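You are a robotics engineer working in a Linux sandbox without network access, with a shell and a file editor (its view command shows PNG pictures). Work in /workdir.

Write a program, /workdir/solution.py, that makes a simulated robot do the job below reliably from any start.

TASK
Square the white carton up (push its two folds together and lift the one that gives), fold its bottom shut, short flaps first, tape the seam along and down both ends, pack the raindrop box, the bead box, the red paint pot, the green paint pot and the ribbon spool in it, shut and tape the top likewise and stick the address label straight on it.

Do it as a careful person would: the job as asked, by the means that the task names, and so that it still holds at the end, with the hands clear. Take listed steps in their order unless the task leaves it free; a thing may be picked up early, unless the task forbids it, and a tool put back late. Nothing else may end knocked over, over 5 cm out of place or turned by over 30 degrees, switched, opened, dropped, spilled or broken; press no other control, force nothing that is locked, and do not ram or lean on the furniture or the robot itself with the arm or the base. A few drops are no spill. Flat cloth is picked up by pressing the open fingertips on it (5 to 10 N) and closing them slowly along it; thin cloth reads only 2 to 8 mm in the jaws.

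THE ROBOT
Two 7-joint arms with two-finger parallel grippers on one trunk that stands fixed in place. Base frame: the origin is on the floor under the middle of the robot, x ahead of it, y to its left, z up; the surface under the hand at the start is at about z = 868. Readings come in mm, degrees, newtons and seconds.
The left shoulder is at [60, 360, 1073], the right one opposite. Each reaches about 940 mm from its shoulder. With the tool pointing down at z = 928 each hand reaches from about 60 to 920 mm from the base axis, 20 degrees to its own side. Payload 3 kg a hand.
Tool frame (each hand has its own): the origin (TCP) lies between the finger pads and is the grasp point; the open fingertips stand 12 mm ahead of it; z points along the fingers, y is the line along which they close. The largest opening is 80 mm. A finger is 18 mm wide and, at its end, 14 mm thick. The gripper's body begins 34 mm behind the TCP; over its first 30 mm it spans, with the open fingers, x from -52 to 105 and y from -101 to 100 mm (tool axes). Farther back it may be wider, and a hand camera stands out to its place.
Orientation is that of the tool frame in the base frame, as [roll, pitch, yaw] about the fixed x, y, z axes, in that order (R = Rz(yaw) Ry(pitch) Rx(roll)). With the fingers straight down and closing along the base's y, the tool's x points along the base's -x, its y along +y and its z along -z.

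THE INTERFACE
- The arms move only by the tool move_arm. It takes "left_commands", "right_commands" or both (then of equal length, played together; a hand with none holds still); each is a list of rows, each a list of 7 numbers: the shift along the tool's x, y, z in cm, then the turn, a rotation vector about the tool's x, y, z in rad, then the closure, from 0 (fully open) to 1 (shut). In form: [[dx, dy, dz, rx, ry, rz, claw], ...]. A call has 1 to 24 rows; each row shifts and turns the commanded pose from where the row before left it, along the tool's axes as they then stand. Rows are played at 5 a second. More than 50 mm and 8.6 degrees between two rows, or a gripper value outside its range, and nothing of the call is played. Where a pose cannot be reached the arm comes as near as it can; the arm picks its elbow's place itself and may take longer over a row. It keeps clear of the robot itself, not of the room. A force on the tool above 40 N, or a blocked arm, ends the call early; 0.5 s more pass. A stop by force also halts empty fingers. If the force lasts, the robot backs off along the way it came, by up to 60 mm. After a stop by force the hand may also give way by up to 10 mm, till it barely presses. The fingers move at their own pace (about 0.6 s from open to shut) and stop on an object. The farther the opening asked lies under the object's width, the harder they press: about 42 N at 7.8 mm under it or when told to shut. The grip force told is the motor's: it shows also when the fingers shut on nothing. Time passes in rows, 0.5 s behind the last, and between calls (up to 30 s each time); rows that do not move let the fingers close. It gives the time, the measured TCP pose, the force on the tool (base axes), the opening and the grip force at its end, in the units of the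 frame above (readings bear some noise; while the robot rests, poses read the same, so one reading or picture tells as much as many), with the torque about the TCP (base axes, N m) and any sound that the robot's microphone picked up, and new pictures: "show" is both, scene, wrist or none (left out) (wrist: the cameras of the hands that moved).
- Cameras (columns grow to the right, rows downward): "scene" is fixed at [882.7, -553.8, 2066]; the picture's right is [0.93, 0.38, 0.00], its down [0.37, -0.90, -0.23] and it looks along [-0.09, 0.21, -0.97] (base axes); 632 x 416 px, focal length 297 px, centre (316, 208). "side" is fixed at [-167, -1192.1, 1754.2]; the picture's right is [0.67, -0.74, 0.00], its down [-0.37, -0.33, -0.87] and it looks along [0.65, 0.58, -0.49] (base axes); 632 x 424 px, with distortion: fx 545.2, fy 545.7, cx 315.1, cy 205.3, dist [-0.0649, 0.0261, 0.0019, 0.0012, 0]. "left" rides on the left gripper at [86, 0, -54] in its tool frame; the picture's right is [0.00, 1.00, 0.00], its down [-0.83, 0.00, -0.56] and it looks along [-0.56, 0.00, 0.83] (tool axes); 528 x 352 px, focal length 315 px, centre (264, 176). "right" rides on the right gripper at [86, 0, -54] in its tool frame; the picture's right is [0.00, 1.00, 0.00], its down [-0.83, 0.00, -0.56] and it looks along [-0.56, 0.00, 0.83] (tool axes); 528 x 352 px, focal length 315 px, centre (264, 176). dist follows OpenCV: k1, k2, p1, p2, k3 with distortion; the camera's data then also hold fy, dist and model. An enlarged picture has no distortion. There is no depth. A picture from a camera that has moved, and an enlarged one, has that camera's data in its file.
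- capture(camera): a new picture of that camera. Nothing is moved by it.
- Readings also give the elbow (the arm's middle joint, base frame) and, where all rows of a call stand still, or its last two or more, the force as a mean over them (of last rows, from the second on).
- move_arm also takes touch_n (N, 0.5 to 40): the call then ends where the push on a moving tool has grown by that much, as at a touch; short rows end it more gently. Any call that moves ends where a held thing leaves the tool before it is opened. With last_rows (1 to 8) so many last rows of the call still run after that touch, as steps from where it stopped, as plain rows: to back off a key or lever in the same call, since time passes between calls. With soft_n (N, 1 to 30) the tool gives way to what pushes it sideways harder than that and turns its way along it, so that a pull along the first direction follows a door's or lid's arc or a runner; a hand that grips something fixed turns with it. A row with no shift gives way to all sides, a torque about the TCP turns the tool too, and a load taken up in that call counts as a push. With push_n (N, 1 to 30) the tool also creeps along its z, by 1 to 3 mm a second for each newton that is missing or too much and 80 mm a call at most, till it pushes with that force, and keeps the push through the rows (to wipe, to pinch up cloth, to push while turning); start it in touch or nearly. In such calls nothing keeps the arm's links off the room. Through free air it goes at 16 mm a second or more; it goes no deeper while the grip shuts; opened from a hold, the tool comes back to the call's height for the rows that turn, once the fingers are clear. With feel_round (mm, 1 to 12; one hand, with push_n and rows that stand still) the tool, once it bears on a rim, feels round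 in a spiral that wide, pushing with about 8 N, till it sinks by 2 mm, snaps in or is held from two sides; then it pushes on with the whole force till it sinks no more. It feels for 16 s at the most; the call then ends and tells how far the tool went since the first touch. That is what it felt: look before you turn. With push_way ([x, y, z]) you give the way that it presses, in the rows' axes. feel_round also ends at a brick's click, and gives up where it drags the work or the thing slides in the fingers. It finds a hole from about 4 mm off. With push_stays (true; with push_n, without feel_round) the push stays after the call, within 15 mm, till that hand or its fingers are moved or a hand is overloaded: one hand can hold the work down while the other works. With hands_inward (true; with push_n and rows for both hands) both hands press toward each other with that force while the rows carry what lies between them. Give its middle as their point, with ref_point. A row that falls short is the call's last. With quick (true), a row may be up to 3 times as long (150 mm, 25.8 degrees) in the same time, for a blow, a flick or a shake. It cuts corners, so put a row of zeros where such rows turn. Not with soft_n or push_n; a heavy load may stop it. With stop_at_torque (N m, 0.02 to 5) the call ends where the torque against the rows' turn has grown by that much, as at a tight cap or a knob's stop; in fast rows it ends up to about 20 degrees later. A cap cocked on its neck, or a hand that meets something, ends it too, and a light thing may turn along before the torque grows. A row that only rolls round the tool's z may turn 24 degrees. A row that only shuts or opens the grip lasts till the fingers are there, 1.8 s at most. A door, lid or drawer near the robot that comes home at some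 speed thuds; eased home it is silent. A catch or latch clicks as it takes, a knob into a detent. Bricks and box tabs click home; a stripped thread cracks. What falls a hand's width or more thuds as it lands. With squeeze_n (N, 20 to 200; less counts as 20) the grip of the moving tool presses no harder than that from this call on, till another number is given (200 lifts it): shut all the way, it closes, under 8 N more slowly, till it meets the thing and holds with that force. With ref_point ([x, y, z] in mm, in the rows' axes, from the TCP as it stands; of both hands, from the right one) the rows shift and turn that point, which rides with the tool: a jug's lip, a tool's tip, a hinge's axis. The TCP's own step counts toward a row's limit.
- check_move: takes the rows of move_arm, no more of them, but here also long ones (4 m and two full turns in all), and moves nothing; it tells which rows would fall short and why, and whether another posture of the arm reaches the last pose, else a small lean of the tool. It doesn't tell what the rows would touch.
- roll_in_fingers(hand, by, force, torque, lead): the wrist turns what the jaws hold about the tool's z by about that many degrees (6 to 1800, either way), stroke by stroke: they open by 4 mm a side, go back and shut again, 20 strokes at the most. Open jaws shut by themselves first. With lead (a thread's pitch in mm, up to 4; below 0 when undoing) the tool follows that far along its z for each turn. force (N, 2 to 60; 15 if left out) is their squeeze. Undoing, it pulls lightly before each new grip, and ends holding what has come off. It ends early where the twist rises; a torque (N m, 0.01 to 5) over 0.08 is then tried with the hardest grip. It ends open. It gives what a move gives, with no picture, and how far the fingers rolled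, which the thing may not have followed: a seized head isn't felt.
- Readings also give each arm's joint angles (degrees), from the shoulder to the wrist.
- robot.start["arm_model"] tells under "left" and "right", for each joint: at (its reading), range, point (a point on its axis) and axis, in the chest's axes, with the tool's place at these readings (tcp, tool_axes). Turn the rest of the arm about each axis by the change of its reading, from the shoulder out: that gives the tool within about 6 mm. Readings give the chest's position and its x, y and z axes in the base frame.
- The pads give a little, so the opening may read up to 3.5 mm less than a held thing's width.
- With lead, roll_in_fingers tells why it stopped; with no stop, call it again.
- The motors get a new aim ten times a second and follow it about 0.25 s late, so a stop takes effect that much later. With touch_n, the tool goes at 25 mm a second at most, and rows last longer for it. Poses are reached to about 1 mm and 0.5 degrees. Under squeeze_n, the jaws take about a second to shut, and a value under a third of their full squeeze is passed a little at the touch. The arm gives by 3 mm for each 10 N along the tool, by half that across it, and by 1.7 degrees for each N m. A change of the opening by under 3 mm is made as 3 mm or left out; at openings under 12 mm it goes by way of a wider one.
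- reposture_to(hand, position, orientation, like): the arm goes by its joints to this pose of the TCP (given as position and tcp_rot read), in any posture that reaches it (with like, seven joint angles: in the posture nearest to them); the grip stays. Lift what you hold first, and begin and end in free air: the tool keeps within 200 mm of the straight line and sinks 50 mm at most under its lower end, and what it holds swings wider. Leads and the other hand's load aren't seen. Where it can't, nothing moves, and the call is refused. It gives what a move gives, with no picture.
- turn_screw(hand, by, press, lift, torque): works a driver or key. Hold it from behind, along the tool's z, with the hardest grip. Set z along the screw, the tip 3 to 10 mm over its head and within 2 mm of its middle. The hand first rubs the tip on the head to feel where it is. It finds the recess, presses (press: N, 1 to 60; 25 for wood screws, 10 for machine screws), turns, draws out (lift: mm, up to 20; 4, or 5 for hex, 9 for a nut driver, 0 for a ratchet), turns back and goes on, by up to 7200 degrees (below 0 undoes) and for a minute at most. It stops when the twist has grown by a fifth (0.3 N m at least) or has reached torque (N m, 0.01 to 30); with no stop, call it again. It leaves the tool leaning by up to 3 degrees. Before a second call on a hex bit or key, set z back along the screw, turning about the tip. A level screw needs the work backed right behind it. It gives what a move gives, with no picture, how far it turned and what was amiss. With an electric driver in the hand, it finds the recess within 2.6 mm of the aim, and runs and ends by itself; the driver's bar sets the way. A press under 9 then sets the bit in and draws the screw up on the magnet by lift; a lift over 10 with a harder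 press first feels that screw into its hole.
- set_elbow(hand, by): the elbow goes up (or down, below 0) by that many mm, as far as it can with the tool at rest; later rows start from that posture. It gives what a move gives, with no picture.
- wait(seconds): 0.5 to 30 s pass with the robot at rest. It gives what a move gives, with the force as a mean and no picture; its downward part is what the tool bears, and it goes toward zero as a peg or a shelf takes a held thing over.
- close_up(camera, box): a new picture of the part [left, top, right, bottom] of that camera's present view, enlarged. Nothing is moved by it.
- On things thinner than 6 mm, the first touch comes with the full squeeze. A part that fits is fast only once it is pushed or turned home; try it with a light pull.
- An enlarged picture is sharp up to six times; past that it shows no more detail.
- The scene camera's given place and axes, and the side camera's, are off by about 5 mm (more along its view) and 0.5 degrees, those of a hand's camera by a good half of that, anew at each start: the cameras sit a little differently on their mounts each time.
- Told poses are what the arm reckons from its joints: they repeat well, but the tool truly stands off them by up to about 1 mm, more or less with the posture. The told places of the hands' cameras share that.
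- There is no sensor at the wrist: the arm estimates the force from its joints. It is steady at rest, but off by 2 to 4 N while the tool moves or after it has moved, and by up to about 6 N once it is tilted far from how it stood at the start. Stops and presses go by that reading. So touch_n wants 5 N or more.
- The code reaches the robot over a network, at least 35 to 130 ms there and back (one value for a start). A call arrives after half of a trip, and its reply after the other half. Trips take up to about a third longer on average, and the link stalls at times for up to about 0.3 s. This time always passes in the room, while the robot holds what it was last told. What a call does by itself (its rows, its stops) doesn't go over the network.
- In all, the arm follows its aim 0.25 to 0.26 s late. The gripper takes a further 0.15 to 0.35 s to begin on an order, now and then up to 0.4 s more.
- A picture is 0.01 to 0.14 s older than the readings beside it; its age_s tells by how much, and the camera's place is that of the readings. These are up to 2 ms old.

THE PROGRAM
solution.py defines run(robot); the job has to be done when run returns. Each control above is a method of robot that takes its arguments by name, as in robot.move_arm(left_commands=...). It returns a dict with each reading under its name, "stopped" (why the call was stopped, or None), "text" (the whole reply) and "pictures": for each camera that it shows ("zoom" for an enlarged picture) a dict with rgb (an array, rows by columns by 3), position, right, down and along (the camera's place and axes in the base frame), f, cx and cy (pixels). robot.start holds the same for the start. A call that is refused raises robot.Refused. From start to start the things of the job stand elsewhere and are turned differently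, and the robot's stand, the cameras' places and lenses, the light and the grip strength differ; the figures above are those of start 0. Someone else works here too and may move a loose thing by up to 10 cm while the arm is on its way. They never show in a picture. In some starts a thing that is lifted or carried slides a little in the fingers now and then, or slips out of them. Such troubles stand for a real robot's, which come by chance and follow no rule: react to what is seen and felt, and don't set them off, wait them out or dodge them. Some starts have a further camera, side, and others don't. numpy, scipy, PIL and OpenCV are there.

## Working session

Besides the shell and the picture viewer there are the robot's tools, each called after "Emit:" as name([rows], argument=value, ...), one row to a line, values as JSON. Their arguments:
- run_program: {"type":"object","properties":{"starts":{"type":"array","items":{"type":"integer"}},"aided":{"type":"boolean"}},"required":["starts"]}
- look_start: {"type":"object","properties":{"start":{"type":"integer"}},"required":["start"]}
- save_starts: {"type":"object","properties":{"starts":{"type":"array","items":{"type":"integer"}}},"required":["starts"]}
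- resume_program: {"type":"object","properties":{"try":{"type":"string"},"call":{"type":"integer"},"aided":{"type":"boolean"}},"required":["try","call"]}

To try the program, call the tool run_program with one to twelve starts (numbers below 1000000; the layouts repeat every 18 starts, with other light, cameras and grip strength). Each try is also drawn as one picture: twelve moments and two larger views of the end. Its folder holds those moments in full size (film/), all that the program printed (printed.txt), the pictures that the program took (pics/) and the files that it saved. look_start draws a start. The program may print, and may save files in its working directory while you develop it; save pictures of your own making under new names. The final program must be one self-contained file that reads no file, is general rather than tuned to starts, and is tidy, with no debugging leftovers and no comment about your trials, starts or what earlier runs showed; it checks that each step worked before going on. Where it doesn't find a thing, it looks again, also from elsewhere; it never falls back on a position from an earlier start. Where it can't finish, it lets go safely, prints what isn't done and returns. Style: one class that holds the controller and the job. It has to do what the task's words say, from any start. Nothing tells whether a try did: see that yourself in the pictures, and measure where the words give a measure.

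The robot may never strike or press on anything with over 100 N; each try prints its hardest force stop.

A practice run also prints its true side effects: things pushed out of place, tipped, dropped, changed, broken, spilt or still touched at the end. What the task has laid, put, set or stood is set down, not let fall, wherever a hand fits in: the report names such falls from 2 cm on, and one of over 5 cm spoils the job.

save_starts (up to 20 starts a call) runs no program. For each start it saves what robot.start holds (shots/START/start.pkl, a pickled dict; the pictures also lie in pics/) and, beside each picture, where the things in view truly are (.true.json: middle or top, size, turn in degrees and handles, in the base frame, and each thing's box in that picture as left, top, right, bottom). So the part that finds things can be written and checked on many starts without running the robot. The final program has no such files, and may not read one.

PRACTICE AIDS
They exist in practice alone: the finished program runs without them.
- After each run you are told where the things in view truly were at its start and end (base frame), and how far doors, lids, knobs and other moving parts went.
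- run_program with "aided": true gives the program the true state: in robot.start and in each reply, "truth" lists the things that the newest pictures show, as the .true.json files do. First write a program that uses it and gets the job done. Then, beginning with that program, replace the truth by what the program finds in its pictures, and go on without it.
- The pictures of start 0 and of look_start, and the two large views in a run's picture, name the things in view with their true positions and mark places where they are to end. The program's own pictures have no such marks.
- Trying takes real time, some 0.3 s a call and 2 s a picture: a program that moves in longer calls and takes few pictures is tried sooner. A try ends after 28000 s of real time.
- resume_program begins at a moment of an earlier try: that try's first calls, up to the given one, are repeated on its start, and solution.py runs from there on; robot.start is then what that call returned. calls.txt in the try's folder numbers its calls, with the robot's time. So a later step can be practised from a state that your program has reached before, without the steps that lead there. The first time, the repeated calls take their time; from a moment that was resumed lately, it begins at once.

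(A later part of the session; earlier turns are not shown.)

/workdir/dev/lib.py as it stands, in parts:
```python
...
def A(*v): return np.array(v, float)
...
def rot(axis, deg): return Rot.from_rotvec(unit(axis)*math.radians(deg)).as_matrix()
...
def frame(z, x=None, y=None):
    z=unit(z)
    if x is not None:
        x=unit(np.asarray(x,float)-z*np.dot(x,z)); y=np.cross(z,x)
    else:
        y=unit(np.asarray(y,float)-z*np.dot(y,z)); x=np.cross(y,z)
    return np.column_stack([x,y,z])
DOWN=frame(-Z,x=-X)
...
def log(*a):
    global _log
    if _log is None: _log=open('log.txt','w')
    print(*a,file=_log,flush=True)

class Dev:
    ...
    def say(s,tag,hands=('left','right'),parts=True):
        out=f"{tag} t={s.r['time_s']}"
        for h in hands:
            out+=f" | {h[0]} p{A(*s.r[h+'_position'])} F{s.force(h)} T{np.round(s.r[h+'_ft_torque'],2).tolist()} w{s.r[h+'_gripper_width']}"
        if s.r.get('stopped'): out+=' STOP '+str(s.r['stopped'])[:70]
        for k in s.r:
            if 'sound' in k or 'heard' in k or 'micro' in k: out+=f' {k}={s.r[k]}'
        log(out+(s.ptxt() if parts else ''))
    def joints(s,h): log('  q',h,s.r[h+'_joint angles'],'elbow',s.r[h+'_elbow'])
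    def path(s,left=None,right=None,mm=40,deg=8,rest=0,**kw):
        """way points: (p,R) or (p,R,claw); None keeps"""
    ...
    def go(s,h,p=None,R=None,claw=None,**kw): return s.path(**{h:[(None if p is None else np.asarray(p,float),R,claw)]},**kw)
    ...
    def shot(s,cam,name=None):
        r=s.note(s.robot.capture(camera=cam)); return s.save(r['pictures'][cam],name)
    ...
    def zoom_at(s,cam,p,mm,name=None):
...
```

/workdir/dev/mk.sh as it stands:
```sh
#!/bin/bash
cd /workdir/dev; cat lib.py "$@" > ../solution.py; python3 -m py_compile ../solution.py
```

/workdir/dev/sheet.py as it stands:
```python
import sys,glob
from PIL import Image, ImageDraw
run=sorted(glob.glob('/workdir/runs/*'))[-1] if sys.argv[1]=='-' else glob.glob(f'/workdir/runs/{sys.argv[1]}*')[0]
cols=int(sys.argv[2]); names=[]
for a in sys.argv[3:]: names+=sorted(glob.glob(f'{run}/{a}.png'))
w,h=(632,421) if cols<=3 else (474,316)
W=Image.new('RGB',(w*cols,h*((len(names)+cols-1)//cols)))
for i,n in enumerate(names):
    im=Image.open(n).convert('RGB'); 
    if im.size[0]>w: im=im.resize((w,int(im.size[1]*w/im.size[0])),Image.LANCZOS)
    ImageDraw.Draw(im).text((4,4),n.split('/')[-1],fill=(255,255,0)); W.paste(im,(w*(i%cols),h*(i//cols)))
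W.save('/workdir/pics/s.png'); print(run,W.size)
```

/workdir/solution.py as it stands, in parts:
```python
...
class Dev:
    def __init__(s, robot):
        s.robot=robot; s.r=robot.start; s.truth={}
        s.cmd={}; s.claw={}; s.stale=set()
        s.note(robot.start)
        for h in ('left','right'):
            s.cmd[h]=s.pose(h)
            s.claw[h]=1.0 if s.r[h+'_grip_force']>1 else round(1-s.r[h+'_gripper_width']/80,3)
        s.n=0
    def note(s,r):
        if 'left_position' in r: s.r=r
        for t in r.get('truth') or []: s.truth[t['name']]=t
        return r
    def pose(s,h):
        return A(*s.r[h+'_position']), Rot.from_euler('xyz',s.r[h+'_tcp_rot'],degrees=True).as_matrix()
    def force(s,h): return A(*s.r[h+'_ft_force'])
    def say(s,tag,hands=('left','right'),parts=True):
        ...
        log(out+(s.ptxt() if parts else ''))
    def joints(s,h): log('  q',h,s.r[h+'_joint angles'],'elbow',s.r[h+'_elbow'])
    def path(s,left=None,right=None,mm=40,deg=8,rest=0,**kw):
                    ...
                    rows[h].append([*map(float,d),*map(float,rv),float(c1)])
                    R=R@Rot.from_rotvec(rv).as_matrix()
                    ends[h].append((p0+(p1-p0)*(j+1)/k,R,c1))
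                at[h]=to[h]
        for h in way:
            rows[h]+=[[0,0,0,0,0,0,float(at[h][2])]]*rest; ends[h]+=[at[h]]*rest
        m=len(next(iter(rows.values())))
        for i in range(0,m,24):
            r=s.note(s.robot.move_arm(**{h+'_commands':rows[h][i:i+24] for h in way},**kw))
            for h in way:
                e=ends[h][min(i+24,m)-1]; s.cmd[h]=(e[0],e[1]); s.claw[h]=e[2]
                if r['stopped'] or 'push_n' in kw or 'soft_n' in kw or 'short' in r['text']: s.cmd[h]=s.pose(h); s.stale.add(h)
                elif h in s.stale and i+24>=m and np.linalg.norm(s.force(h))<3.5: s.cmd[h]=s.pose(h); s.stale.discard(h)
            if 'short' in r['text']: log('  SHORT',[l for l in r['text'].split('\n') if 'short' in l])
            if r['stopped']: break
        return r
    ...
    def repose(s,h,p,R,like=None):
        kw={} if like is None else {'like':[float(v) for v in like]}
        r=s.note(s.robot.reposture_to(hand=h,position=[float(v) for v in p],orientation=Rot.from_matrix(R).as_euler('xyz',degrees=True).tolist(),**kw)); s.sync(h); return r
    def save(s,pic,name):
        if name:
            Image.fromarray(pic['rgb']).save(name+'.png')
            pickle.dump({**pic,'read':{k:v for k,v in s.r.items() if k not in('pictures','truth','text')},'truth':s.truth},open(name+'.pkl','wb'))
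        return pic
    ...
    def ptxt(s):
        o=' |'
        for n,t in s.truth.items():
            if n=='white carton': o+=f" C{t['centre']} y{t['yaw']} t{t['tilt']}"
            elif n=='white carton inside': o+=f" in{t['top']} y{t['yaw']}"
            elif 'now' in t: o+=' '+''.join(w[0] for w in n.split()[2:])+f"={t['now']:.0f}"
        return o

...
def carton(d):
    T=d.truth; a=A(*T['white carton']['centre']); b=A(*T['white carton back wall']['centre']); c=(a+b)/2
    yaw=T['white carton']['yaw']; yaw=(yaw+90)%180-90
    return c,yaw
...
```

Emit:
resume_program(try="027_start8", call=144, aided=true)

```text
start 8: the program ran to its end; ended at 225 s after 32 calls; force stops 0; side effects: order carton back bottom is still touched; order gun is still touched; picture: runs/028_start8/film.png
truly, at the start (base frame, mm): white carton middle [560.0, -280.0, 870.0], turned -90.0 degrees; raindrop box middle [450.0, 10.0, 884.0], turned -150.0 degrees; white carton inside top [520.0, -280.0, 971.0], turned -90.0 degrees; bead box middle [606.0, -15.0, 885.0], turned -148.0 degrees; red paint pot middle [426.0, 121.0, 890.0], turned 10.0 degrees; green paint pot middle [607.0, 82.0, 890.0], turned 20.0 degrees; ribbon spool middle [508.0, 117.0, 881.0], turned 32.0 degrees; address label middle [708.0, -50.0, 943.0], turned -90.0 degrees; white carton left bottom flap middle [468.0, -265.0, 877.0], turned to 0.0 degrees (shut 90.0, open 0.0); white carton back bottom flap middle [464.0, -480.0, 881.0], turned to 0.0 degrees (shut 90.0, open 0.0); white carton front bottom flap middle [464.0, -280.0, 870.0], turned to 0.0 degrees (shut 90.0, open 0.0); white carton left wall middle [560.0, -265.0, 877.0], turned to 2.0 degrees (shut 90.0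, open 0.0); white carton back wall middle [560.0, -480.0, 881.0], turned to 178.0 degrees (shut 90.0, open 0.0); white carton left top flap middle [652.0, -265.0, 877.0], turned to 0.0 degrees (shut 90.0, open 0.0); white carton back top flap middle [656.0, -480.0, 881.0], turned to 0.0 degrees (shut 90.0, open 0.0); white carton front top flap middle [656.0, -280.0, 870.0], turned to 0.0 degrees (shut 90.0, open 0.0)
truly, at the end (base frame, mm): white carton middle [514.0, -296.0, 1014.0], turned -4.0 degrees; raindrop box middle [513.0, -7.0, 884.0], turned -142.0 degrees; white carton inside top [521.0, -195.0, 1054.0], turned -4.0 degrees; bead box middle [606.0, -15.0, 885.0], turned -148.0 degrees; red paint pot middle [426.0, 121.0, 890.0], turned 10.0 degrees; green paint pot middle [607.0, 82.0, 890.0], turned 20.0 degrees; ribbon spool middle [508.0, 117.0, 881.0], turned 32.0 degrees; address label middle [708.0, -50.0, 943.0], turned -90.0 degrees; white carton back bottom flap middle [531.0, -144.0, 1060.0], turned to 90.3 degrees (shut 90.0, open 0.0); white carton back wall middle [534.0, -93.0, 1014.0], turned to 91.9 degrees (shut 90.0, open 0.0); red tape gun middle [360.0, -184.0, 1184.0], turned 5.0 degrees; white carton right bottom flap middle [590.0, -198.0, 1056.0], turned to 90.0 degrees (shut 90.0, open 0.0); white carton left bottom flap middle [458.0, -192.0, 1056.0], turned to 90.0 degrees (shut 90.0, open 0.0); white carton front bottom flap middle [517.0, -246.0, 1060.0], turned to 90.2 degrees (shut 90.0, open 0.0); white carton right wall middle [641.0, -203.0, 1014.0], turned to 88.1 degrees (shut 90.0, open 0.0); white carton left wall middle [407.0, -187.0, 1014.0], turned to 88.1 degrees (shut 90.0, open 0.0)
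truly, parts that move: white carton left bottom flap turns from 90 (shut) to 0 (open) degrees: 0 at the start, 0 to 90 on the way, 90 at the end; white carton back bottom flap turns from 90 (shut) to 0 (open) degrees: 0 at the start, 0 to 90.3 on the way, 90.3 at the end; white carton front bottom flap turns from 90 (shut) to 0 (open) degrees: 0 at the start, 0 to 90.2 on the way, 90.2 at the end; white carton left wall turns from 90 (shut) to 0 (open) degrees: 2 at the start, 2 to 88.1 on the way, 88.1 at the end; white carton back wall turns from 90 (shut) to 0 (open) degrees: 178 at the start, 91.9 to 178 on the way, 91.9 at the end; white carton left top flap turns from 90 (shut) to 0 (open) degrees: 0 at the start, 0 to 0 on the way, 0 at the end; white carton back top flap turns from 90 (shut) to 0 (open) degrees: 0 at the start, 0 to 0.8 on the way, 0.8 at the end; white carton front top flap turns from 90 (shut) to 0 (open) degrees: 0 at the start, 0 to 1.5 on the way, 1.4 at the end
```

```bash
cd /workdir/dev; ./L | sed 's/ rbf=90//;s/ lbf=90//; s/ bw=[0-9]*//; s/ [fb]tf=[0-9]*//g'; python3 sheet.py - 3 'a?'; tail -1 $(ls -d ../runs/* | tail -1)/calls.txt
```

```text
[ 524. -196.5 1060. ] -4.0
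G[117, -55, 100] t=189.1 | r p[ 706.4 -210.2 1181. ] F[ 6.1 1.3 -6. ] w22.7 | C[514.0, -298.0, 1015.0] y-4.0 t90 lw=88 fbf=90 bbf=90
G[117, -30, 100] t=190.7 | r p[ 705.9 -209.9 1206. ] F[ 4.9 0.3 -7.8] w22.7 heard=rip | C[514.0, -298.0, 1015.0] y-4.0 t90 lw=88 fbf=90 bbf=90
G[117, -3, 100] t=192.2 | r p[ 705.9 -209.8 1232.7] F[ 5.3 1.9 -5.3] w22.7 heard=rip | C[514.0, -298.0, 1015.0] y-4.0 t90 lw=88 fbf=90 bbf=90
G[117, 3, 98] t=193.2 | r p[ 700.1 -209.2 1241.1] F[ 6.6 0.5 -5.4] w22.7 | C[514.0, -298.0, 1015.0] y-4.0 t90 lw=88 fbf=90 bbf=90
G[113, 7, 95] t=194.3 | r p[ 686.3 -208.1 1248.9] F[ 6.8 1.8 -2.4] w22.7 heard=rip | C[514.0, -298.0, 1014.0] y-4.0 t90 lw=88 fbf=90 bbf=90
G[105, 8, 90] t=195.9 | r p[ 663.1 -206.5 1253.3] F[ 7.5 2.3 -4.5] w23.0 | C[514.0, -298.0, 1014.0] y-4.0 t90 lw=88 fbf=90 bbf=90
G[60, 8, 80] t=198.0 | r p[ 584.4 -200.3 1258.3] F[3.5 2. 3.7] w25.9 | C[514.0, -298.0, 1014.0] y-4.0 t90 lw=88 fbf=90 bbf=90
G[-20, 8, 80] t=200.2 | r p[ 505.1 -195.4 1258.4] F[2.9 3.2 3.3] w25.9 heard=rip, rip | C[514.0, -298.0, 1014.0] y-4.0 t90 lw=88 fbf=90 bbf=90
hop t=201.6 | l p[ 433.5 -190.7 1085.7] F[0.8 1.7 0.3] w42.8 | r p[ 505.1 -195.3 1258.4] F[2.7 3.4 3.5] w25.9 | C[514.0, -298.0, 1014.0] y-4.0 t90 lw=88 fbf=90 bbf=90
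press t=206.1 | l p[ 529.7 -115.8 1076.5] F[-4.3 0.9 33.3] w0.0 | r p[ 504.3 -195.1 1258.4] F[3.3 3.6 4. ] w25.6 | C[514.0, -297.0, 1014.0] y-4.0 t90 lw=88 fbf=90 bbf=90
 q left [-74.8, -40.6, 97.6, 109.5, 91.1, 73.8, -12.0] elbow [83.0, 132.1, 1306.1]
G[-70, 8, 60] t=209.0 | r p[ 390.7 -187.6 1244.9] F[ 1.6 1.6 -1.5] w23.0 heard=rip, rip | C[514.0, -297.0, 1014.0] y-4.0 t90 lw=88 fbf=90 bbf=90
G[-115, 8, 45] t=212.3 | r p[ 302.9 -181.2 1222.1] F[ 1.4 2.2 -1.9] w22.7 heard=rip, rip | C[514.0, -297.0, 1014.0] y-4.0 t90 lw=88 fbf=90 bbf=90
 q right [-11.2, -62.7, 1.7, 170.8, 89.3, 96.6, 26.8] elbow [-178.0, -310.0, 1290.9]
 SHORT ['right hand out of reach, approached as far as the arm can: row 4 (row 4: joint 4 at its end (1 is at the shoulder); short by 6.0 mm and 1.0 degrees)']
G[-121, 5, 40] t=213.9 | r p[ 288.8 -180.3 1213.2] F[2.2 2.4 0.9] w22.7 | C[514.0, -297.0, 1014.0] y-4.0 t90 lw=88 fbf=90 bbf=90
 SHORT ['right hand out of reach, approached as far as the arm can: row 1 (row 1: joint 4 at its end (1 is at the shoulder); short by 5.0 mm and 1.0 degrees)']
G[-124, 0, 35] t=214.7 | r p[ 288.9 -181.1 1212.7] F[ 2.1 2.5 -1.3] w22.7 | C[514.0, -297.0, 1014.0] y-4.0 t90 lw=88 fbf=90 bbf=90
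 SHORT ['right hand out of reach, approached as far as the arm can: row 1 (row 1: joint 4 at its end (1 is at the shoulder); short by 5.0 mm and 1.0 degrees)']
G[-124, -25, 30] t=215.4 | r p[ 288.5 -181. 1211.3] F[1.1 1.8 1.6] w22.7 | C[514.0, -297.0, 1014.0] y-4.0 t90 lw=88 fbf=90 bbf=90
 SHORT ['right hand out of reach, approached as far as the arm can: row 1 (row 1: joint 4 at its end (1 is at the shoulder); short by 4.0 mm and 0.0 degrees)']
G[-124, -55, 30] t=216.2 | r p[ 289. -181. 1210.1] F[1. 2.8 2.7] w22.7 | C[514.0, -297.0, 1014.0] y-4.0 t90 lw=88 fbf=90 bbf=90
 q right [-17.0, -66.3, 4.9, 173.8, 90.5, 102.3, 21.3] elbow [-183.1, -279.1, 1275.0]
left t=216.2 | l p[ 530. -115.1 1076.4] F[-4.4 2.5 33. ] w0.0 | r p[ 289. -181. 1210.1] F[1. 2.8 2.7] w22.7 | C[514.0, -297.0, 1014.0] y-4.0 t90 lw=88 fbf=90 bbf=90
 SHORT ['right hand out of reach, approached as far as the arm can: row 1 (row 1: joint 4 at its end (1 is at the shoulder); short by 4.0 mm and 0.0 degrees)']
G[-127, -55, 40] t=217.1 | r p[ 288.4 -181.2 1208.6] F[1.1 2.2 5.1] w22.7 | C[514.0, -297.0, 1014.0] y-4.0 t90 lw=88 fbf=90 bbf=90
 SHORT ['right hand out of reach, approached as far as the arm can: row 2 (row 2: joint 4 at its end (1 is at the shoulder); short by 6.0 mm and 1.0 degrees)']
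G[-127, -55, 48] t=218.1 | r p[ 291.2 -181.6 1203.5] F[0.6 2.6 5.3] w23.8 heard=rip | C[514.0, -297.0, 1014.0] y-4.0 t90 lw=88 fbf=90 bbf=90
G[-127, -55, 54] t=220.0 | r p[ 316.5 -182.4 1176.4] F[-0.1 0.9 12.9] w33.8 heard=rip | C[514.0, -296.0, 1014.0] y-4.0 t90 lw=88 fbf=90 bbf=90
G[-127, -55, 60] t=221.4 | r p[ 334.2 -183.3 1185.3] F[-0.8 1.8 15.9] w35.3 heard=rip | C[514.0, -296.0, 1014.0] y-4.0 t90 lw=88 fbf=90 bbf=90
G[-127, -55, 66] t=222.7 | r p[ 352.6 -185.1 1191.9] F[-1.8 2.5 20.1] w37.4 | C[514.0, -295.0, 1014.0] y-4.0 t90 lw=88 fbf=90 bbf=90
G[-170, -55, 66] t=224.7 | r p[ 310.2 -181.5 1189.9] F[ 3.8 1.8 12.3] w38.9 | C[514.0, -296.0, 1014.0] y-4.0 t90 lw=88 fbf=90 bbf=90
/workdir/runs/028_start8 (1896, 842)
176 225.0 s close_up
```

View /workdir/pics/s.png

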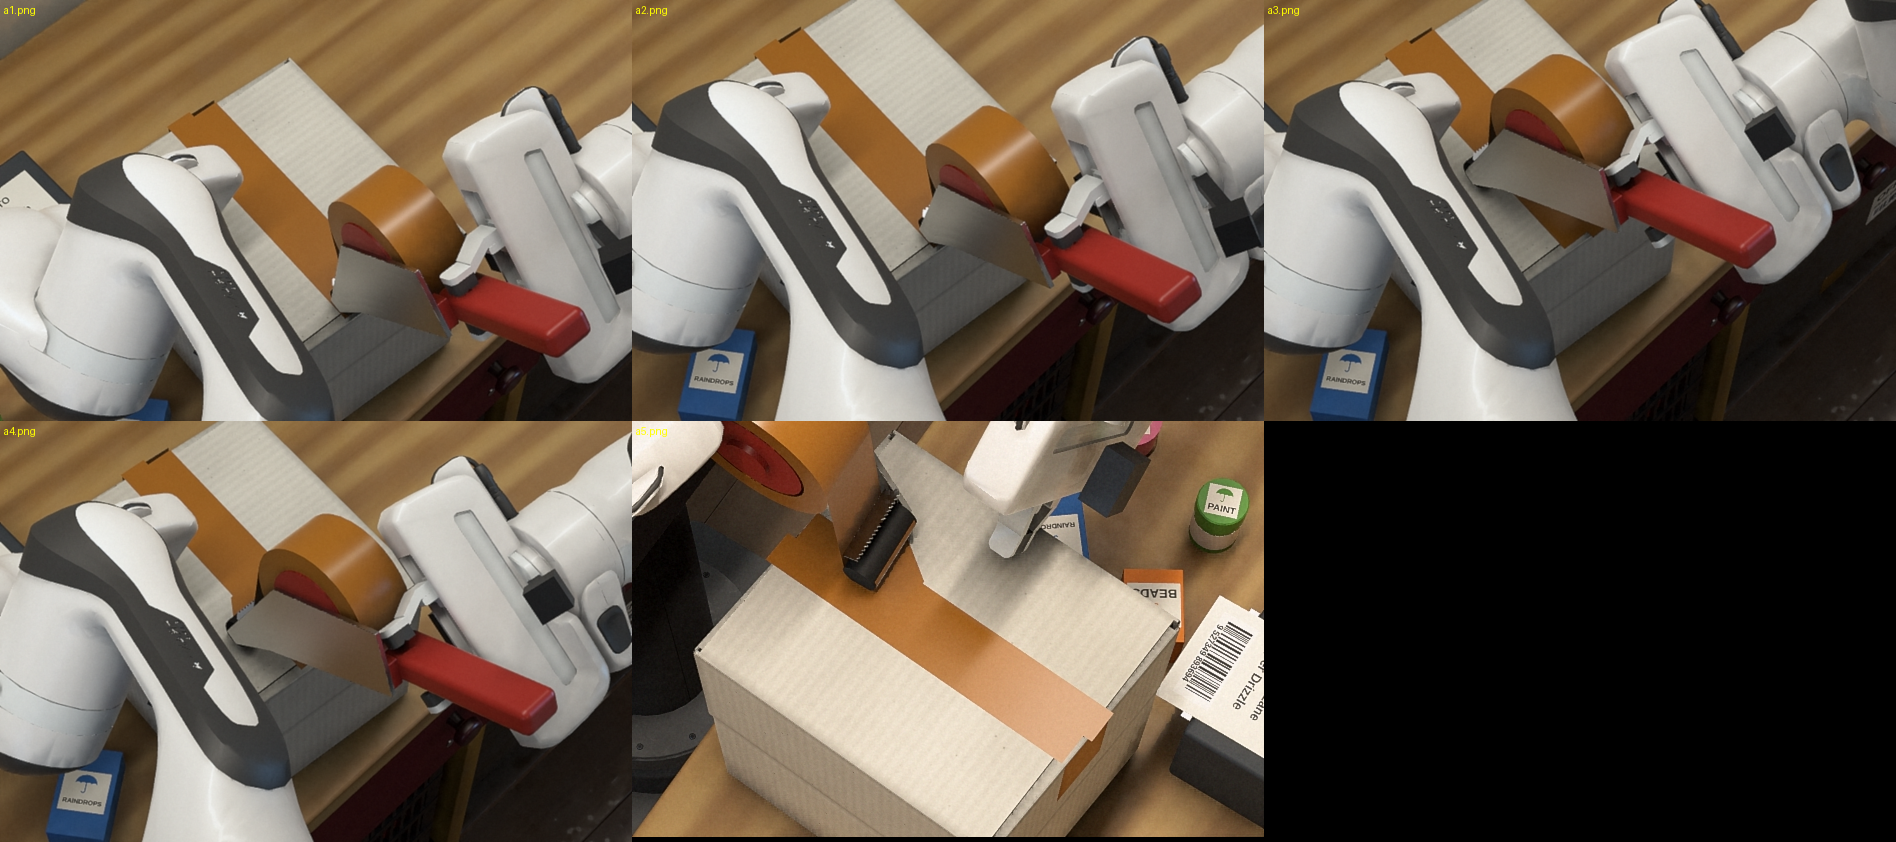

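```bash
cd /workdir/dev
cat > e19.py <<'E'
def run(robot):
    d=Dev(robot); L=d.truth['address label']; log(L)
    M=rot(Z,L['yaw']+90); c=A(*L['centre']); e=c+M@A(-60,0,0)
    def H(p,t,w): R=M@frame(rot(Y,t)@X,x=-Y); return e+M@A(*p),R,1-w/80
    d.go('right',A(450,-400,1200))
    d.path(left=[(A(520,200,1150),DOWN),H((-80,0,120),60,40),H((-50,0,40),38,40)]); d.joints('left')
    d.shot('left','a0')
    d.zoom_at('scene',e,300,'a1')
    d.path(left=[H((-20,0,2),38,40),H((4,0,4),38,40)],mm=8); d.say('at',['left'],0); d.shot('left','a2')
    d.path(left=[H((4,0,4),38,0)],rest=3); d.say('shut',['left'],0); d.shot('left','a3'); log(d.truth['address label'])
    for k in (10,30,60,100,140):
        d.path(left=[H((4-k,0,4+k*.4),38,0)],mm=8); d.say(f'pull{k}',['left'],0); log(d.truth['address label'])
        if k in(30,100): d.shot('left',f'a4{k:03d}')
    d.path(left=[H((-140,0,160),38,0)],mm=15); d.shot('left','a5'); log(d.truth['address label'])
    d.zoom_at('scene',d.cmd['left'][0],350,'a6')
    if 'side' in robot.start['pictures']: d.zoom_at('side',d.cmd['left'][0],400,'a7')
E
./mk.sh e19.py; python3 -c "
import pickle
print([s for s in range(18) if 'side' in pickle.load(open(f'../shots/{s}/start.pkl','rb'))['pictures']])"
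```

```text
[0, 1, 2, 3, 4, 5, 6, 7, 8, 9, 10, 11, 12, 13, 14, 15, 16, 17]
```

Emit:
run_program(starts=[15], aided=true)

```text
start 15: the program ran to its end; ended at 24 s after 19 calls; force stops 0; side effects: order label is still touched; picture: runs/029_start15/film.png
truly, at the start (base frame, mm): raindrop box middle [560.0, 39.0, 884.0], turned -80.0 degrees; white carton inside top [619.0, -176.0, 971.0], turned -90.0 degrees; bead box middle [550.0, 170.0, 885.0], turned -34.0 degrees; red paint pot middle [541.0, 258.0, 890.0], turned 60.0 degrees; green paint pot middle [674.0, 215.0, 890.0], turned 97.0 degrees; ribbon spool middle [746.0, 258.0, 881.0], turned 1.0 degrees; address label middle [772.0, 88.0, 943.0], turned -104.0 degrees; white carton left bottom flap middle [566.0, -161.0, 877.0], turned to 0.0 degrees (shut 90.0, open 0.0); white carton front bottom flap middle [563.0, -176.0, 870.0], turned to 0.0 degrees (shut 90.0, open 0.0); white carton left wall middle [659.0, -161.0, 877.0], turned to 2.0 degrees (shut 90.0, open 0.0); white carton back bottom flap middle [563.0, -376.0, 881.0], turned to 0.0 degrees (shut 90.0, open 0.0); white carton right bottom flap middle [567.0, -391.0, 873.0], turned to -0.0 degrees (shut 90.0, open 0.0); white carton back wall middle [660.0, -376.0, 881.0], turned to 178.0 degrees (shut 90.0, open 0.0); white carton right wall middle [660.0, -391.0, 873.0], turned to 2.0 degrees (shut 90.0, open 0.0); white carton left top flap middle [751.0, -160.0, 877.0], turned to 0.0 degrees (shut 90.0, open 0.0); white carton front top flap middle [755.0, -175.0, 870.0], turned to 0.0 degrees (shut 90.0, open 0.0)
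truly, at the end (base frame, mm): raindrop box middle [560.0, 39.0, 884.0], turned -80.0 degrees; white carton inside top [619.0, -176.0, 971.0], turned -90.0 degrees; bead box middle [550.0, 170.0, 885.0], turned -34.0 degrees; red paint pot middle [541.0, 258.0, 890.0], turned 60.0 degrees; green paint pot middle [674.0, 215.0, 890.0], turned 97.0 degrees; ribbon spool middle [746.0, 258.0, 881.0], turned 1.0 degrees; address label middle [616.0, 127.0, 1060.0], turned -104.0 degrees; label feeder middle [794.0, 82.0, 905.0], turned -104.0 degrees; white carton back bottom flap middle [563.0, -376.0, 881.0], turned to 0.0 degrees (shut 90.0, open 0.0); white carton right bottom flap middle [567.0, -391.0, 873.0], turned to -0.0 degrees (shut 90.0, open 0.0); white carton left bottom flap middle [566.0, -161.0, 877.0], turned to 0.0 degrees (shut 90.0, open 0.0); white carton left wall middle [659.0, -161.0, 877.0], turned to 2.0 degrees (shut 90.0, open 0.0); white carton back wall middle [660.0, -376.0, 881.0], turned to 178.0 degrees (shut 90.0, open 0.0); white carton right wall middle [660.0, -391.0, 873.0], turned to 2.0 degrees (shut 90.0, open 0.0); white carton front bottom flap middle [563.0, -176.0, 870.0], turned to 0.0 degrees (shut 90.0, open 0.0); white carton left top flap middle [751.0, -160.0, 877.0], turned to 0.0 degrees (shut 90.0, open 0.0)
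truly, parts that move: white carton left bottom flap turns from 90 (shut) to 0 (open) degrees: 0 at the start, 0 to 0 on the way, 0 at the end; white carton front bottom flap turns from 90 (shut) to 0 (open) degrees: 0 at the start, 0 to 0 on the way, 0 at the end; white carton left wall turns from 90 (shut) to 0 (open) degrees: 2 at the start, 2 to 2 on the way, 2 at the end; white carton back bottom flap turns from 90 (shut) to 0 (open) degrees: 0 at the start, 0 to 0 on the way, 0 at the end; white carton right bottom flap turns from 90 (shut) to 0 (open) degrees: -0 at the start, -0 to -0 on the way, -0 at the end; white carton back wall turns from 90 (shut) to 0 (open) degrees: 178 at the start, 178 to 178 on the way, 178 at the end; white carton right wall turns from 90 (shut) to 0 (open) degrees: 2 at the start, 2 to 2 on the way, 2 at the end; white carton left top flap turns from 90 (shut) to 0 (open) degrees: 0 at the start, 0 to 0 on the way, 0 at the end
```

```bash
cd /workdir/dev; ./L; python3 sheet.py - 3 'a*'; tail -1 $(ls -d ../runs/* | tail -1)/calls.txt
```

```text
{'name': 'address label', 'centre': [772.0, 88.0, 943.0], 'size': [92.0, 120.0, 0.0], 'yaw': -104.0, 'tilt': 0, 'foot_top_z': [943.0, 944.0]}
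 q left [59.6, 24.4, -40.1, 132.3, -8.4, -23.1, 115.0] elbow [200.9, 225.0, 1334.9]
at t=10.2 | l p[718.3 101.8 947.5] F[ 0.1 -0.3 3.1] w40.0
shut t=12.6 | l p[717.8 102. 957.7] F[-3. 0.4 15.9] w3.8
{'name': 'address label', 'centre': [773.0, 88.0, 950.0], 'size': [92.0, 120.0, 0.0], 'yaw': -104.0, 'tilt': 0, 'foot_top_z': [943.0, 957.0]}
pull10 t=13.9 | l p[714. 102.7 958.2] F[16.6 -5.7 10.3] w3.8
{'name': 'address label', 'centre': [769.0, 89.0, 950.0], 'size': [92.0, 120.0, 0.0], 'yaw': -104.0, 'tilt': 3, 'foot_top_z': [943.0, 957.0]}
pull30 t=15.1 | l p[690.5 108.8 962.3] F[ 1.1 -0.4 6.8] w0.2
{'name': 'address label', 'centre': [740.0, 96.0, 959.0], 'size': [92.0, 120.0, 0.0], 'yaw': -104.0, 'tilt': 33, 'foot_top_z': [940.0, 979.0]}
pull60 t=17.1 | l p[660.3 116.3 971.9] F[ 2.2 -2.8 1.7] w0.2
{'name': 'address label', 'centre': [714.0, 103.0, 957.0], 'size': [92.0, 120.0, 0.0], 'yaw': -104.0, 'tilt': 6, 'foot_top_z': [942.0, 972.0]}
pull100 t=18.9 | l p[620.7 126.3 987.8] F[ 1.8 -0.6 3. ] w0.2
{'name': 'address label', 'centre': [660.0, 116.0, 945.0], 'size': [92.0, 120.0, 0.0], 'yaw': -104.0, 'tilt': 48, 'foot_top_z': [902.0, 988.0]}
pull140 t=21.1 | l p[ 581.9 135.7 1003.7] F[ 0.4 -0.9 4. ] w0.2
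{'name': 'address label', 'centre': [620.0, 126.0, 959.0], 'size': [92.0, 120.0, 0.0], 'yaw': -104.0, 'tilt': 51, 'foot_top_z': [915.0, 1004.0]}
{'name': 'address label', 'centre': [616.0, 127.0, 1060.0], 'size': [92.0, 120.0, 0.0], 'yaw': -104.0, 'tilt': 52, 'foot_top_z': [1015.0, 1104.0]}
/workdir/runs/029_start15 (1896, 1263)
19 23.9 s close_up
```

View /workdir/pics/s.png

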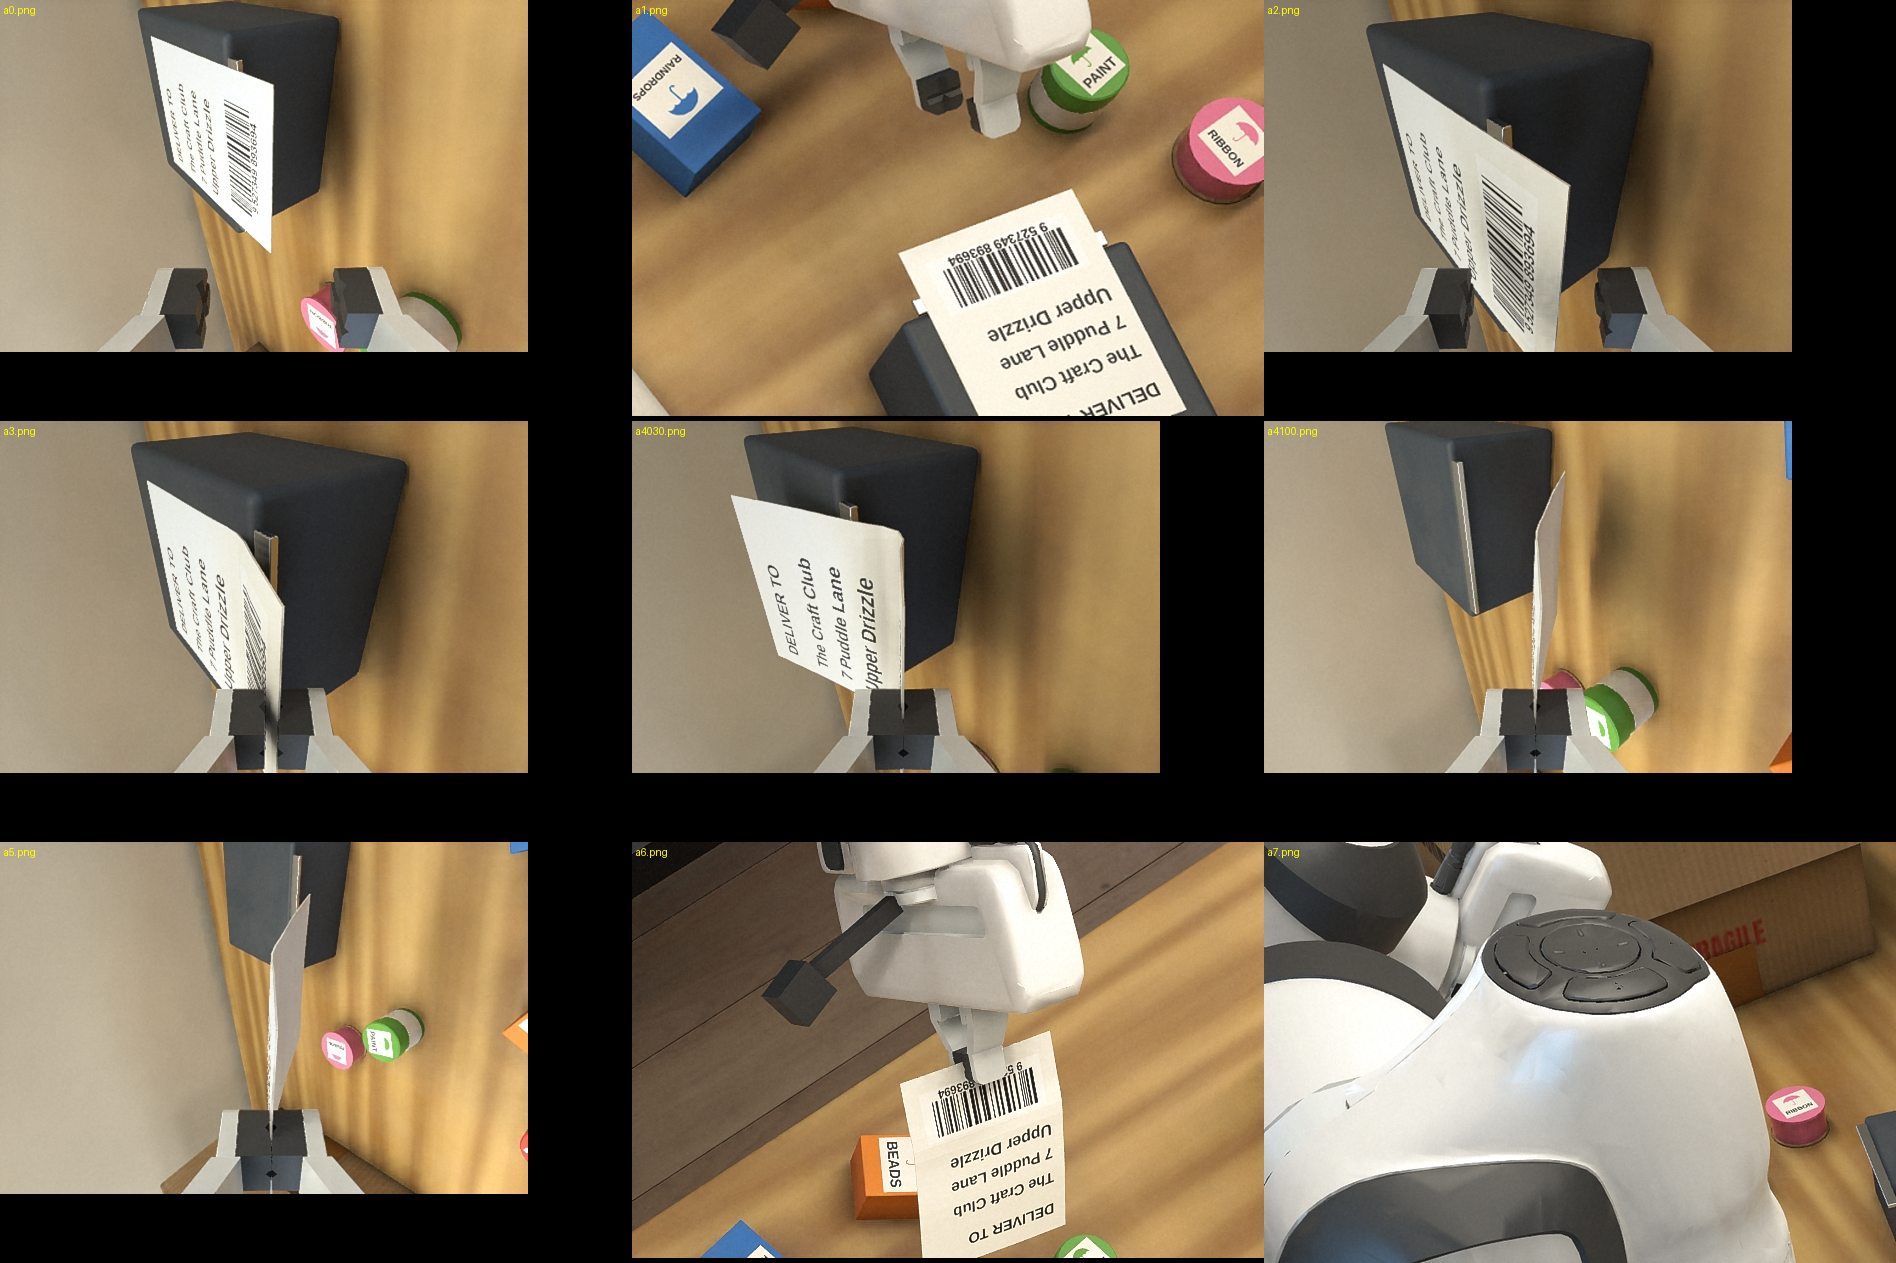

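```bash
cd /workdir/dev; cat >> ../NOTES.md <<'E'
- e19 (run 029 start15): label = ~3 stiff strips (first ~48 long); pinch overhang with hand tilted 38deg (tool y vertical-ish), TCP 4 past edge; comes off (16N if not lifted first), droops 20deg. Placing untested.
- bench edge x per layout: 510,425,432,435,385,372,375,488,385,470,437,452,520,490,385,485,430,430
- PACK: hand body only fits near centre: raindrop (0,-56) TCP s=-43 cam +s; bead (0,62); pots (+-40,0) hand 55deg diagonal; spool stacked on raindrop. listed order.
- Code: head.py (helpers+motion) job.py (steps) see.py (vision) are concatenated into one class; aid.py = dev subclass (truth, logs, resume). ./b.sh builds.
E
cat > head.py <<'E'
"""Makes up a flat carton, packs five things in it, tapes it shut and labels it.

Lengths are in mm, angles in degrees, forces in N, all in the robot's base frame unless
they go through `at`, which takes the standing carton's frame: origin on the bench under
its middle, x along the seam away from the robot, y to the left, z up.
"""
import itertools
import math

import cv2
import numpy as np
from scipy import ndimage, optimize
from scipy.spatial.transform import Rotation

X, Y, Z = np.eye(3)


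def vec(*values):
    return np.array(values, float)


def norm(v):
    return float(np.linalg.norm(v))


def turn(axis, degrees):
    return Rotation.from_rotvec(axis * math.radians(degrees)).as_matrix()


def sincos(degrees):
    return math.sin(math.radians(degrees)), math.cos(math.radians(degrees))


def wrap(degrees, period=360):
    return (degrees + period / 2) % period - period / 2


def frame(z, x):
    """Tool orientation with the fingers along z and the camera on the side of x."""
    return np.column_stack([x, np.cross(z, x), z])


def down(yaw=0):
    """Fingers straight down; at yaw 0 the camera is on the robot's side."""
    return turn(Z, yaw) @ frame(-Z, -X)


def outline(middle, yaw, x0, x1, y0, y1):
    """Corners, seen from above, of a rectangle that is given in a turned frame."""
    corners = np.array([[x0, y0], [x1, y0], [x1, y1], [x0, y1]], float)
    return corners @ turn(Z, yaw)[:2, :2].T + middle[:2]


def gap(a, b):
    """Room between two rectangles; below zero where they overlap."""
    sides = np.array([a[1] - a[0], a[3] - a[0], b[1] - b[0], b[3] - b[0]])
    sides /= np.linalg.norm(sides, axis=1, keepdims=True)
    pa, pb = a @ sides.T, b @ sides.T
    return float(np.maximum(pa.min(0) - pb.max(0), pb.min(0) - pa.max(0)).max())


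BENCH = 868.0
HANDS = ("left", "right")
SIDE = {"left": 1, "right": -1}
SHOULDER = {"left": vec(60, 360, 1073), "right": vec(60, -360, 1073)}
REACH = 775             # from the shoulder, with the fingers down
TIP = 12                # from the TCP to the fingertips

HALF_LONG, HALF_WIDE = 118.5, 103.5     # the squared carton's outer faces from its middle
SHORT_HINGE, LONG_HINGE = 116.7, 101.7  # the flaps' hinges from its middle
FLAP = 100
TOP_UPTURNED, TOP_UPRIGHT = 192, 93.8   # height of the long flaps' hinges
FLOOR = 7.5                             # height of the upright carton's inside
FLAT = (-146, 146, -315, 115)           # the flat carton about its front wall's middle

GUN_GRIP = vec(-42, -15, 0)             # gun's frame: x to its nose, y to its roll's side
GUN_ROLLER = vec(142, -48, 0)
ROLLER = 12

# name: (width, length, height, round)
THINGS = {"raindrop box": (50, 80, 32, False), "bead box": (45, 60, 35, False),
          "red paint pot": (40, 40, 45, True), "green paint pot": (40, 40, 45, True),
          "ribbon spool": (48, 48, 26, True)}


class Stuck(Exception):
    """A step did not work and the job cannot go on."""


class Packer:
    def __init__(self, robot):
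        self.robot = robot
        self.reply = robot.start
        self.aim = {hand: self.pose(hand) for hand in HANDS}
        self.opening = {hand: self.width(hand) for hand in HANDS}
        self.heard = ""
        self.edge = None        # x of the bench's front edge
        self.flat = None        # places are (point, yaw)
        self.gun = None
        self.label = None
        self.things = {}        # those still on the bench
        self.station = None     # where the carton is to stand
        self.carton = None
        self.top = None

    # ------------------------------------------------------------------ moving

    def pose(self, hand):
        angles = self.reply[hand + "_tcp_rot"]
        return (vec(*self.reply[hand + "_position"]),
                Rotation.from_euler("xyz", angles, degrees=True).as_matrix())

    def force(self, hand):
        return vec(*self.reply[hand + "_ft_force"])

    def width(self, hand):
        return self.reply[hand + "_gripper_width"]

    def rows(self, ways, mm, deg):
        """Cuts way points (position, orientation, opening; None keeps) into rows."""
        now = {hand: (*self.aim[hand], self.opening[hand]) for hand in ways}
        rows = {hand: [] for hand in ways}
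        ends = {hand: [] for hand in ways}
        for i in range(max(map(len, ways.values()))):
            legs = {}
            for hand, way in ways.items():
                asked = tuple(way[min(i, len(way) - 1)]) + (None, None)
                goal = tuple(old if new is None else new for old, new in zip(now[hand], asked))
                twist = Rotation.from_matrix(now[hand][1].T @ goal[1]).as_rotvec()
                legs[hand] = goal, goal[0] - now[hand][0], twist
            count = max(max(math.ceil(norm(shift) / mm - 1e-6), 1,
                            math.ceil(math.degrees(norm(twist)) / deg - 1e-6))
                        for _, shift, twist in legs.values())
            for hand, (goal, shift, twist) in legs.items():
                p, R, _ = now[hand]
                for _ in range(count):
                    step = R.T @ shift / count / 10
                    rows[hand].append([*map(float, step), *map(float, twist / count),
                                       float(np.clip(1 - goal[2] / 80, 0, 1))])
                    p, R = p + shift / count, R @ Rotation.from_rotvec(twist / count).as_matrix()
                    ends[hand].append((p, R, goal[2]))
                now[hand] = goal
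        return rows, ends

    def move(self, mm=40, deg=8, options=None, **ways):
        """Leads one hand or both through way points; tells whether they got there."""
        rows, ends = self.rows(ways, mm, deg)
        count = len(next(iter(rows.values())))
        for first in range(0, count, 24):
            commands = {hand + "_commands": rows[hand][first:first + 24] for hand in ways}
            self.reply = self.robot.move_arm(**commands, **(options or {}))
            self.heard += self.reply.get("heard") or ""
            failed = bool(self.reply["stopped"]) or "short by" in self.reply["text"]
            for hand in ways:
                p, R, self.opening[hand] = ends[hand][min(first + 24, count) - 1]
                self.aim[hand] = self.pose(hand) if failed else (p, R)
            if failed:
                return False
        return True

    def must(self, mm=40, deg=8, **ways):
        if not self.move(mm, deg, **ways):
            raise Stuck(self.reply["stopped"] or "a place is out of reach")

    def shift(self, mm=40, **steps):
        self.must(mm, **{hand: [(self.aim[hand][0] + step,)] for hand, step in steps.items()})

    def settle(self, *hands):
        """In free air: takes the measured poses as the commanded ones."""
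        for hand in hands:
            self.aim[hand] = self.pose(hand)

    def jaws(self, hand, opening):
        self.must(**{hand: [(None, None, opening)] * 4})

    def reaches(self, hand, way):
        rows = self.rows({hand: way}, 400, 80)[0][hand]
        try:
            answer = self.robot.check_move(**{hand + "_commands": rows[:24]})
        except self.robot.Refused:
            return False
        return not answer.get(hand + " hand would fall short")

    def feel(self, hand, way, newtons, limit, step=1.5):
        """Creeps along `way` till the push has grown by `newtons`; tells how far it went."""
        before, gone = self.force(hand), 0
        while gone < limit:
            self.shift(**{hand: way * step})
            gone += step
            if (before - self.force(hand)) @ way >= newtons:
                return gone
        return None

    def heading(self, hand):
        """Yaw of a hand that points down, unwound by the wrist's last joint."""
        p, R = self.aim[hand]
        arm = p - SHOULDER[hand]
        wound = math.degrees(math.atan2(arm[1], arm[0]))
        wound += SIDE[hand] * self.reply[hand + "_joint angles"][6]
        return wound + wrap(math.degrees(math.atan2(-R[0, 1], R[1, 1])) - wound)

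    def unwound(self, hand, p, yaw):
        """The same yaw within the wrist's range at p, and the room left to its ends."""
        arm = p - SHOULDER[hand]
        middle = math.degrees(math.atan2(arm[1], arm[0])) - SIDE[hand] * 45
        return middle + wrap(yaw - middle), 164 - abs(wrap(yaw - middle))

    def swing(self, hand, p, yaw, opening=None):
        """Way points to p, with the fingers down, turning the way that the wrist can."""
        start, first = self.aim[hand][0], self.heading(hand)
        last = self.unwound(hand, p, yaw)[0]
        parts = max(1, math.ceil(abs(last - first) / 75))
        return [(start + (p - start) * k / parts, down(first + (last - first) * k / parts), opening)
                for k in range(1, parts + 1)]

    def park(self, *hands):
        """Takes hands that are above everything aside, into a plain posture."""
        for hand in hands:
            home = vec(400, 400 * SIDE[hand], 1230)
            start = self.aim[hand][0]
            if norm(start - home) < 5:
                continue
            if start[2] < 1150:
                self.move(**{hand: [(vec(start[0], start[1], 1160),)]})
            self.move(**{hand: self.swing(hand, home, 0)})
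            try:
                self.reply = self.robot.reposture_to(
                    hand=hand, position=home.tolist(), orientation=[180.0, 0.0, 180.0],
                    like=[-5.0, -35.0, 0.0, 130.0, 0.0, 75.0, -5.0])
            except self.robot.Refused:
                pass
            self.settle(hand)

    def at(self, x, y, z, R=None, opening=None, back=0):
        """Way point in the carton's frame, z from the long flaps' hinges."""
        middle, yaw = self.carton
        M = turn(Z, yaw)
        p = vec(middle[0], middle[1], BENCH + self.top) + M @ vec(x, y, z)
        if R is None:
            return p
        return p - back * (M @ R)[:, 2], M @ R, opening

E
cat > job.py <<'E'
    # ---------------------------------------------------------------- planning

    def feeder_outline(self):
        return outline(*self.label, -60, 82, -61, 61)

    def thing_outline(self, name):
        width, length = THINGS[name][:2]
        return outline(*self.things[name], -length / 2, length / 2, -width / 2, width / 2)

    def choose_station(self):
        """Where the carton stands clear of the feeder and both arms can work on it."""
        feeder = self.feeder_outline()

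        def room(place):
            middle, yaw = vec(place[0], place[1], BENCH), place[2]
            M = turn(Z, yaw)
            body = outline(middle, yaw, -HALF_LONG, HALF_LONG, -HALF_WIDE, HALF_WIDE)

            def stretch(hand, x, y):
                return norm((middle + M @ vec(x, y, 0) - SHOULDER[hand])[:2])

            return min(body[:, 0].min() - self.edge - 10,
                       gap(body, feeder) - 20,
                       gap(outline(middle, yaw, 0, 200, -35, 35), feeder) - 10,
                       REACH - 10 - max(stretch("left", 40, 0), stretch("left", 0, -45)),
                       stretch("right", -260, -207) - 315,
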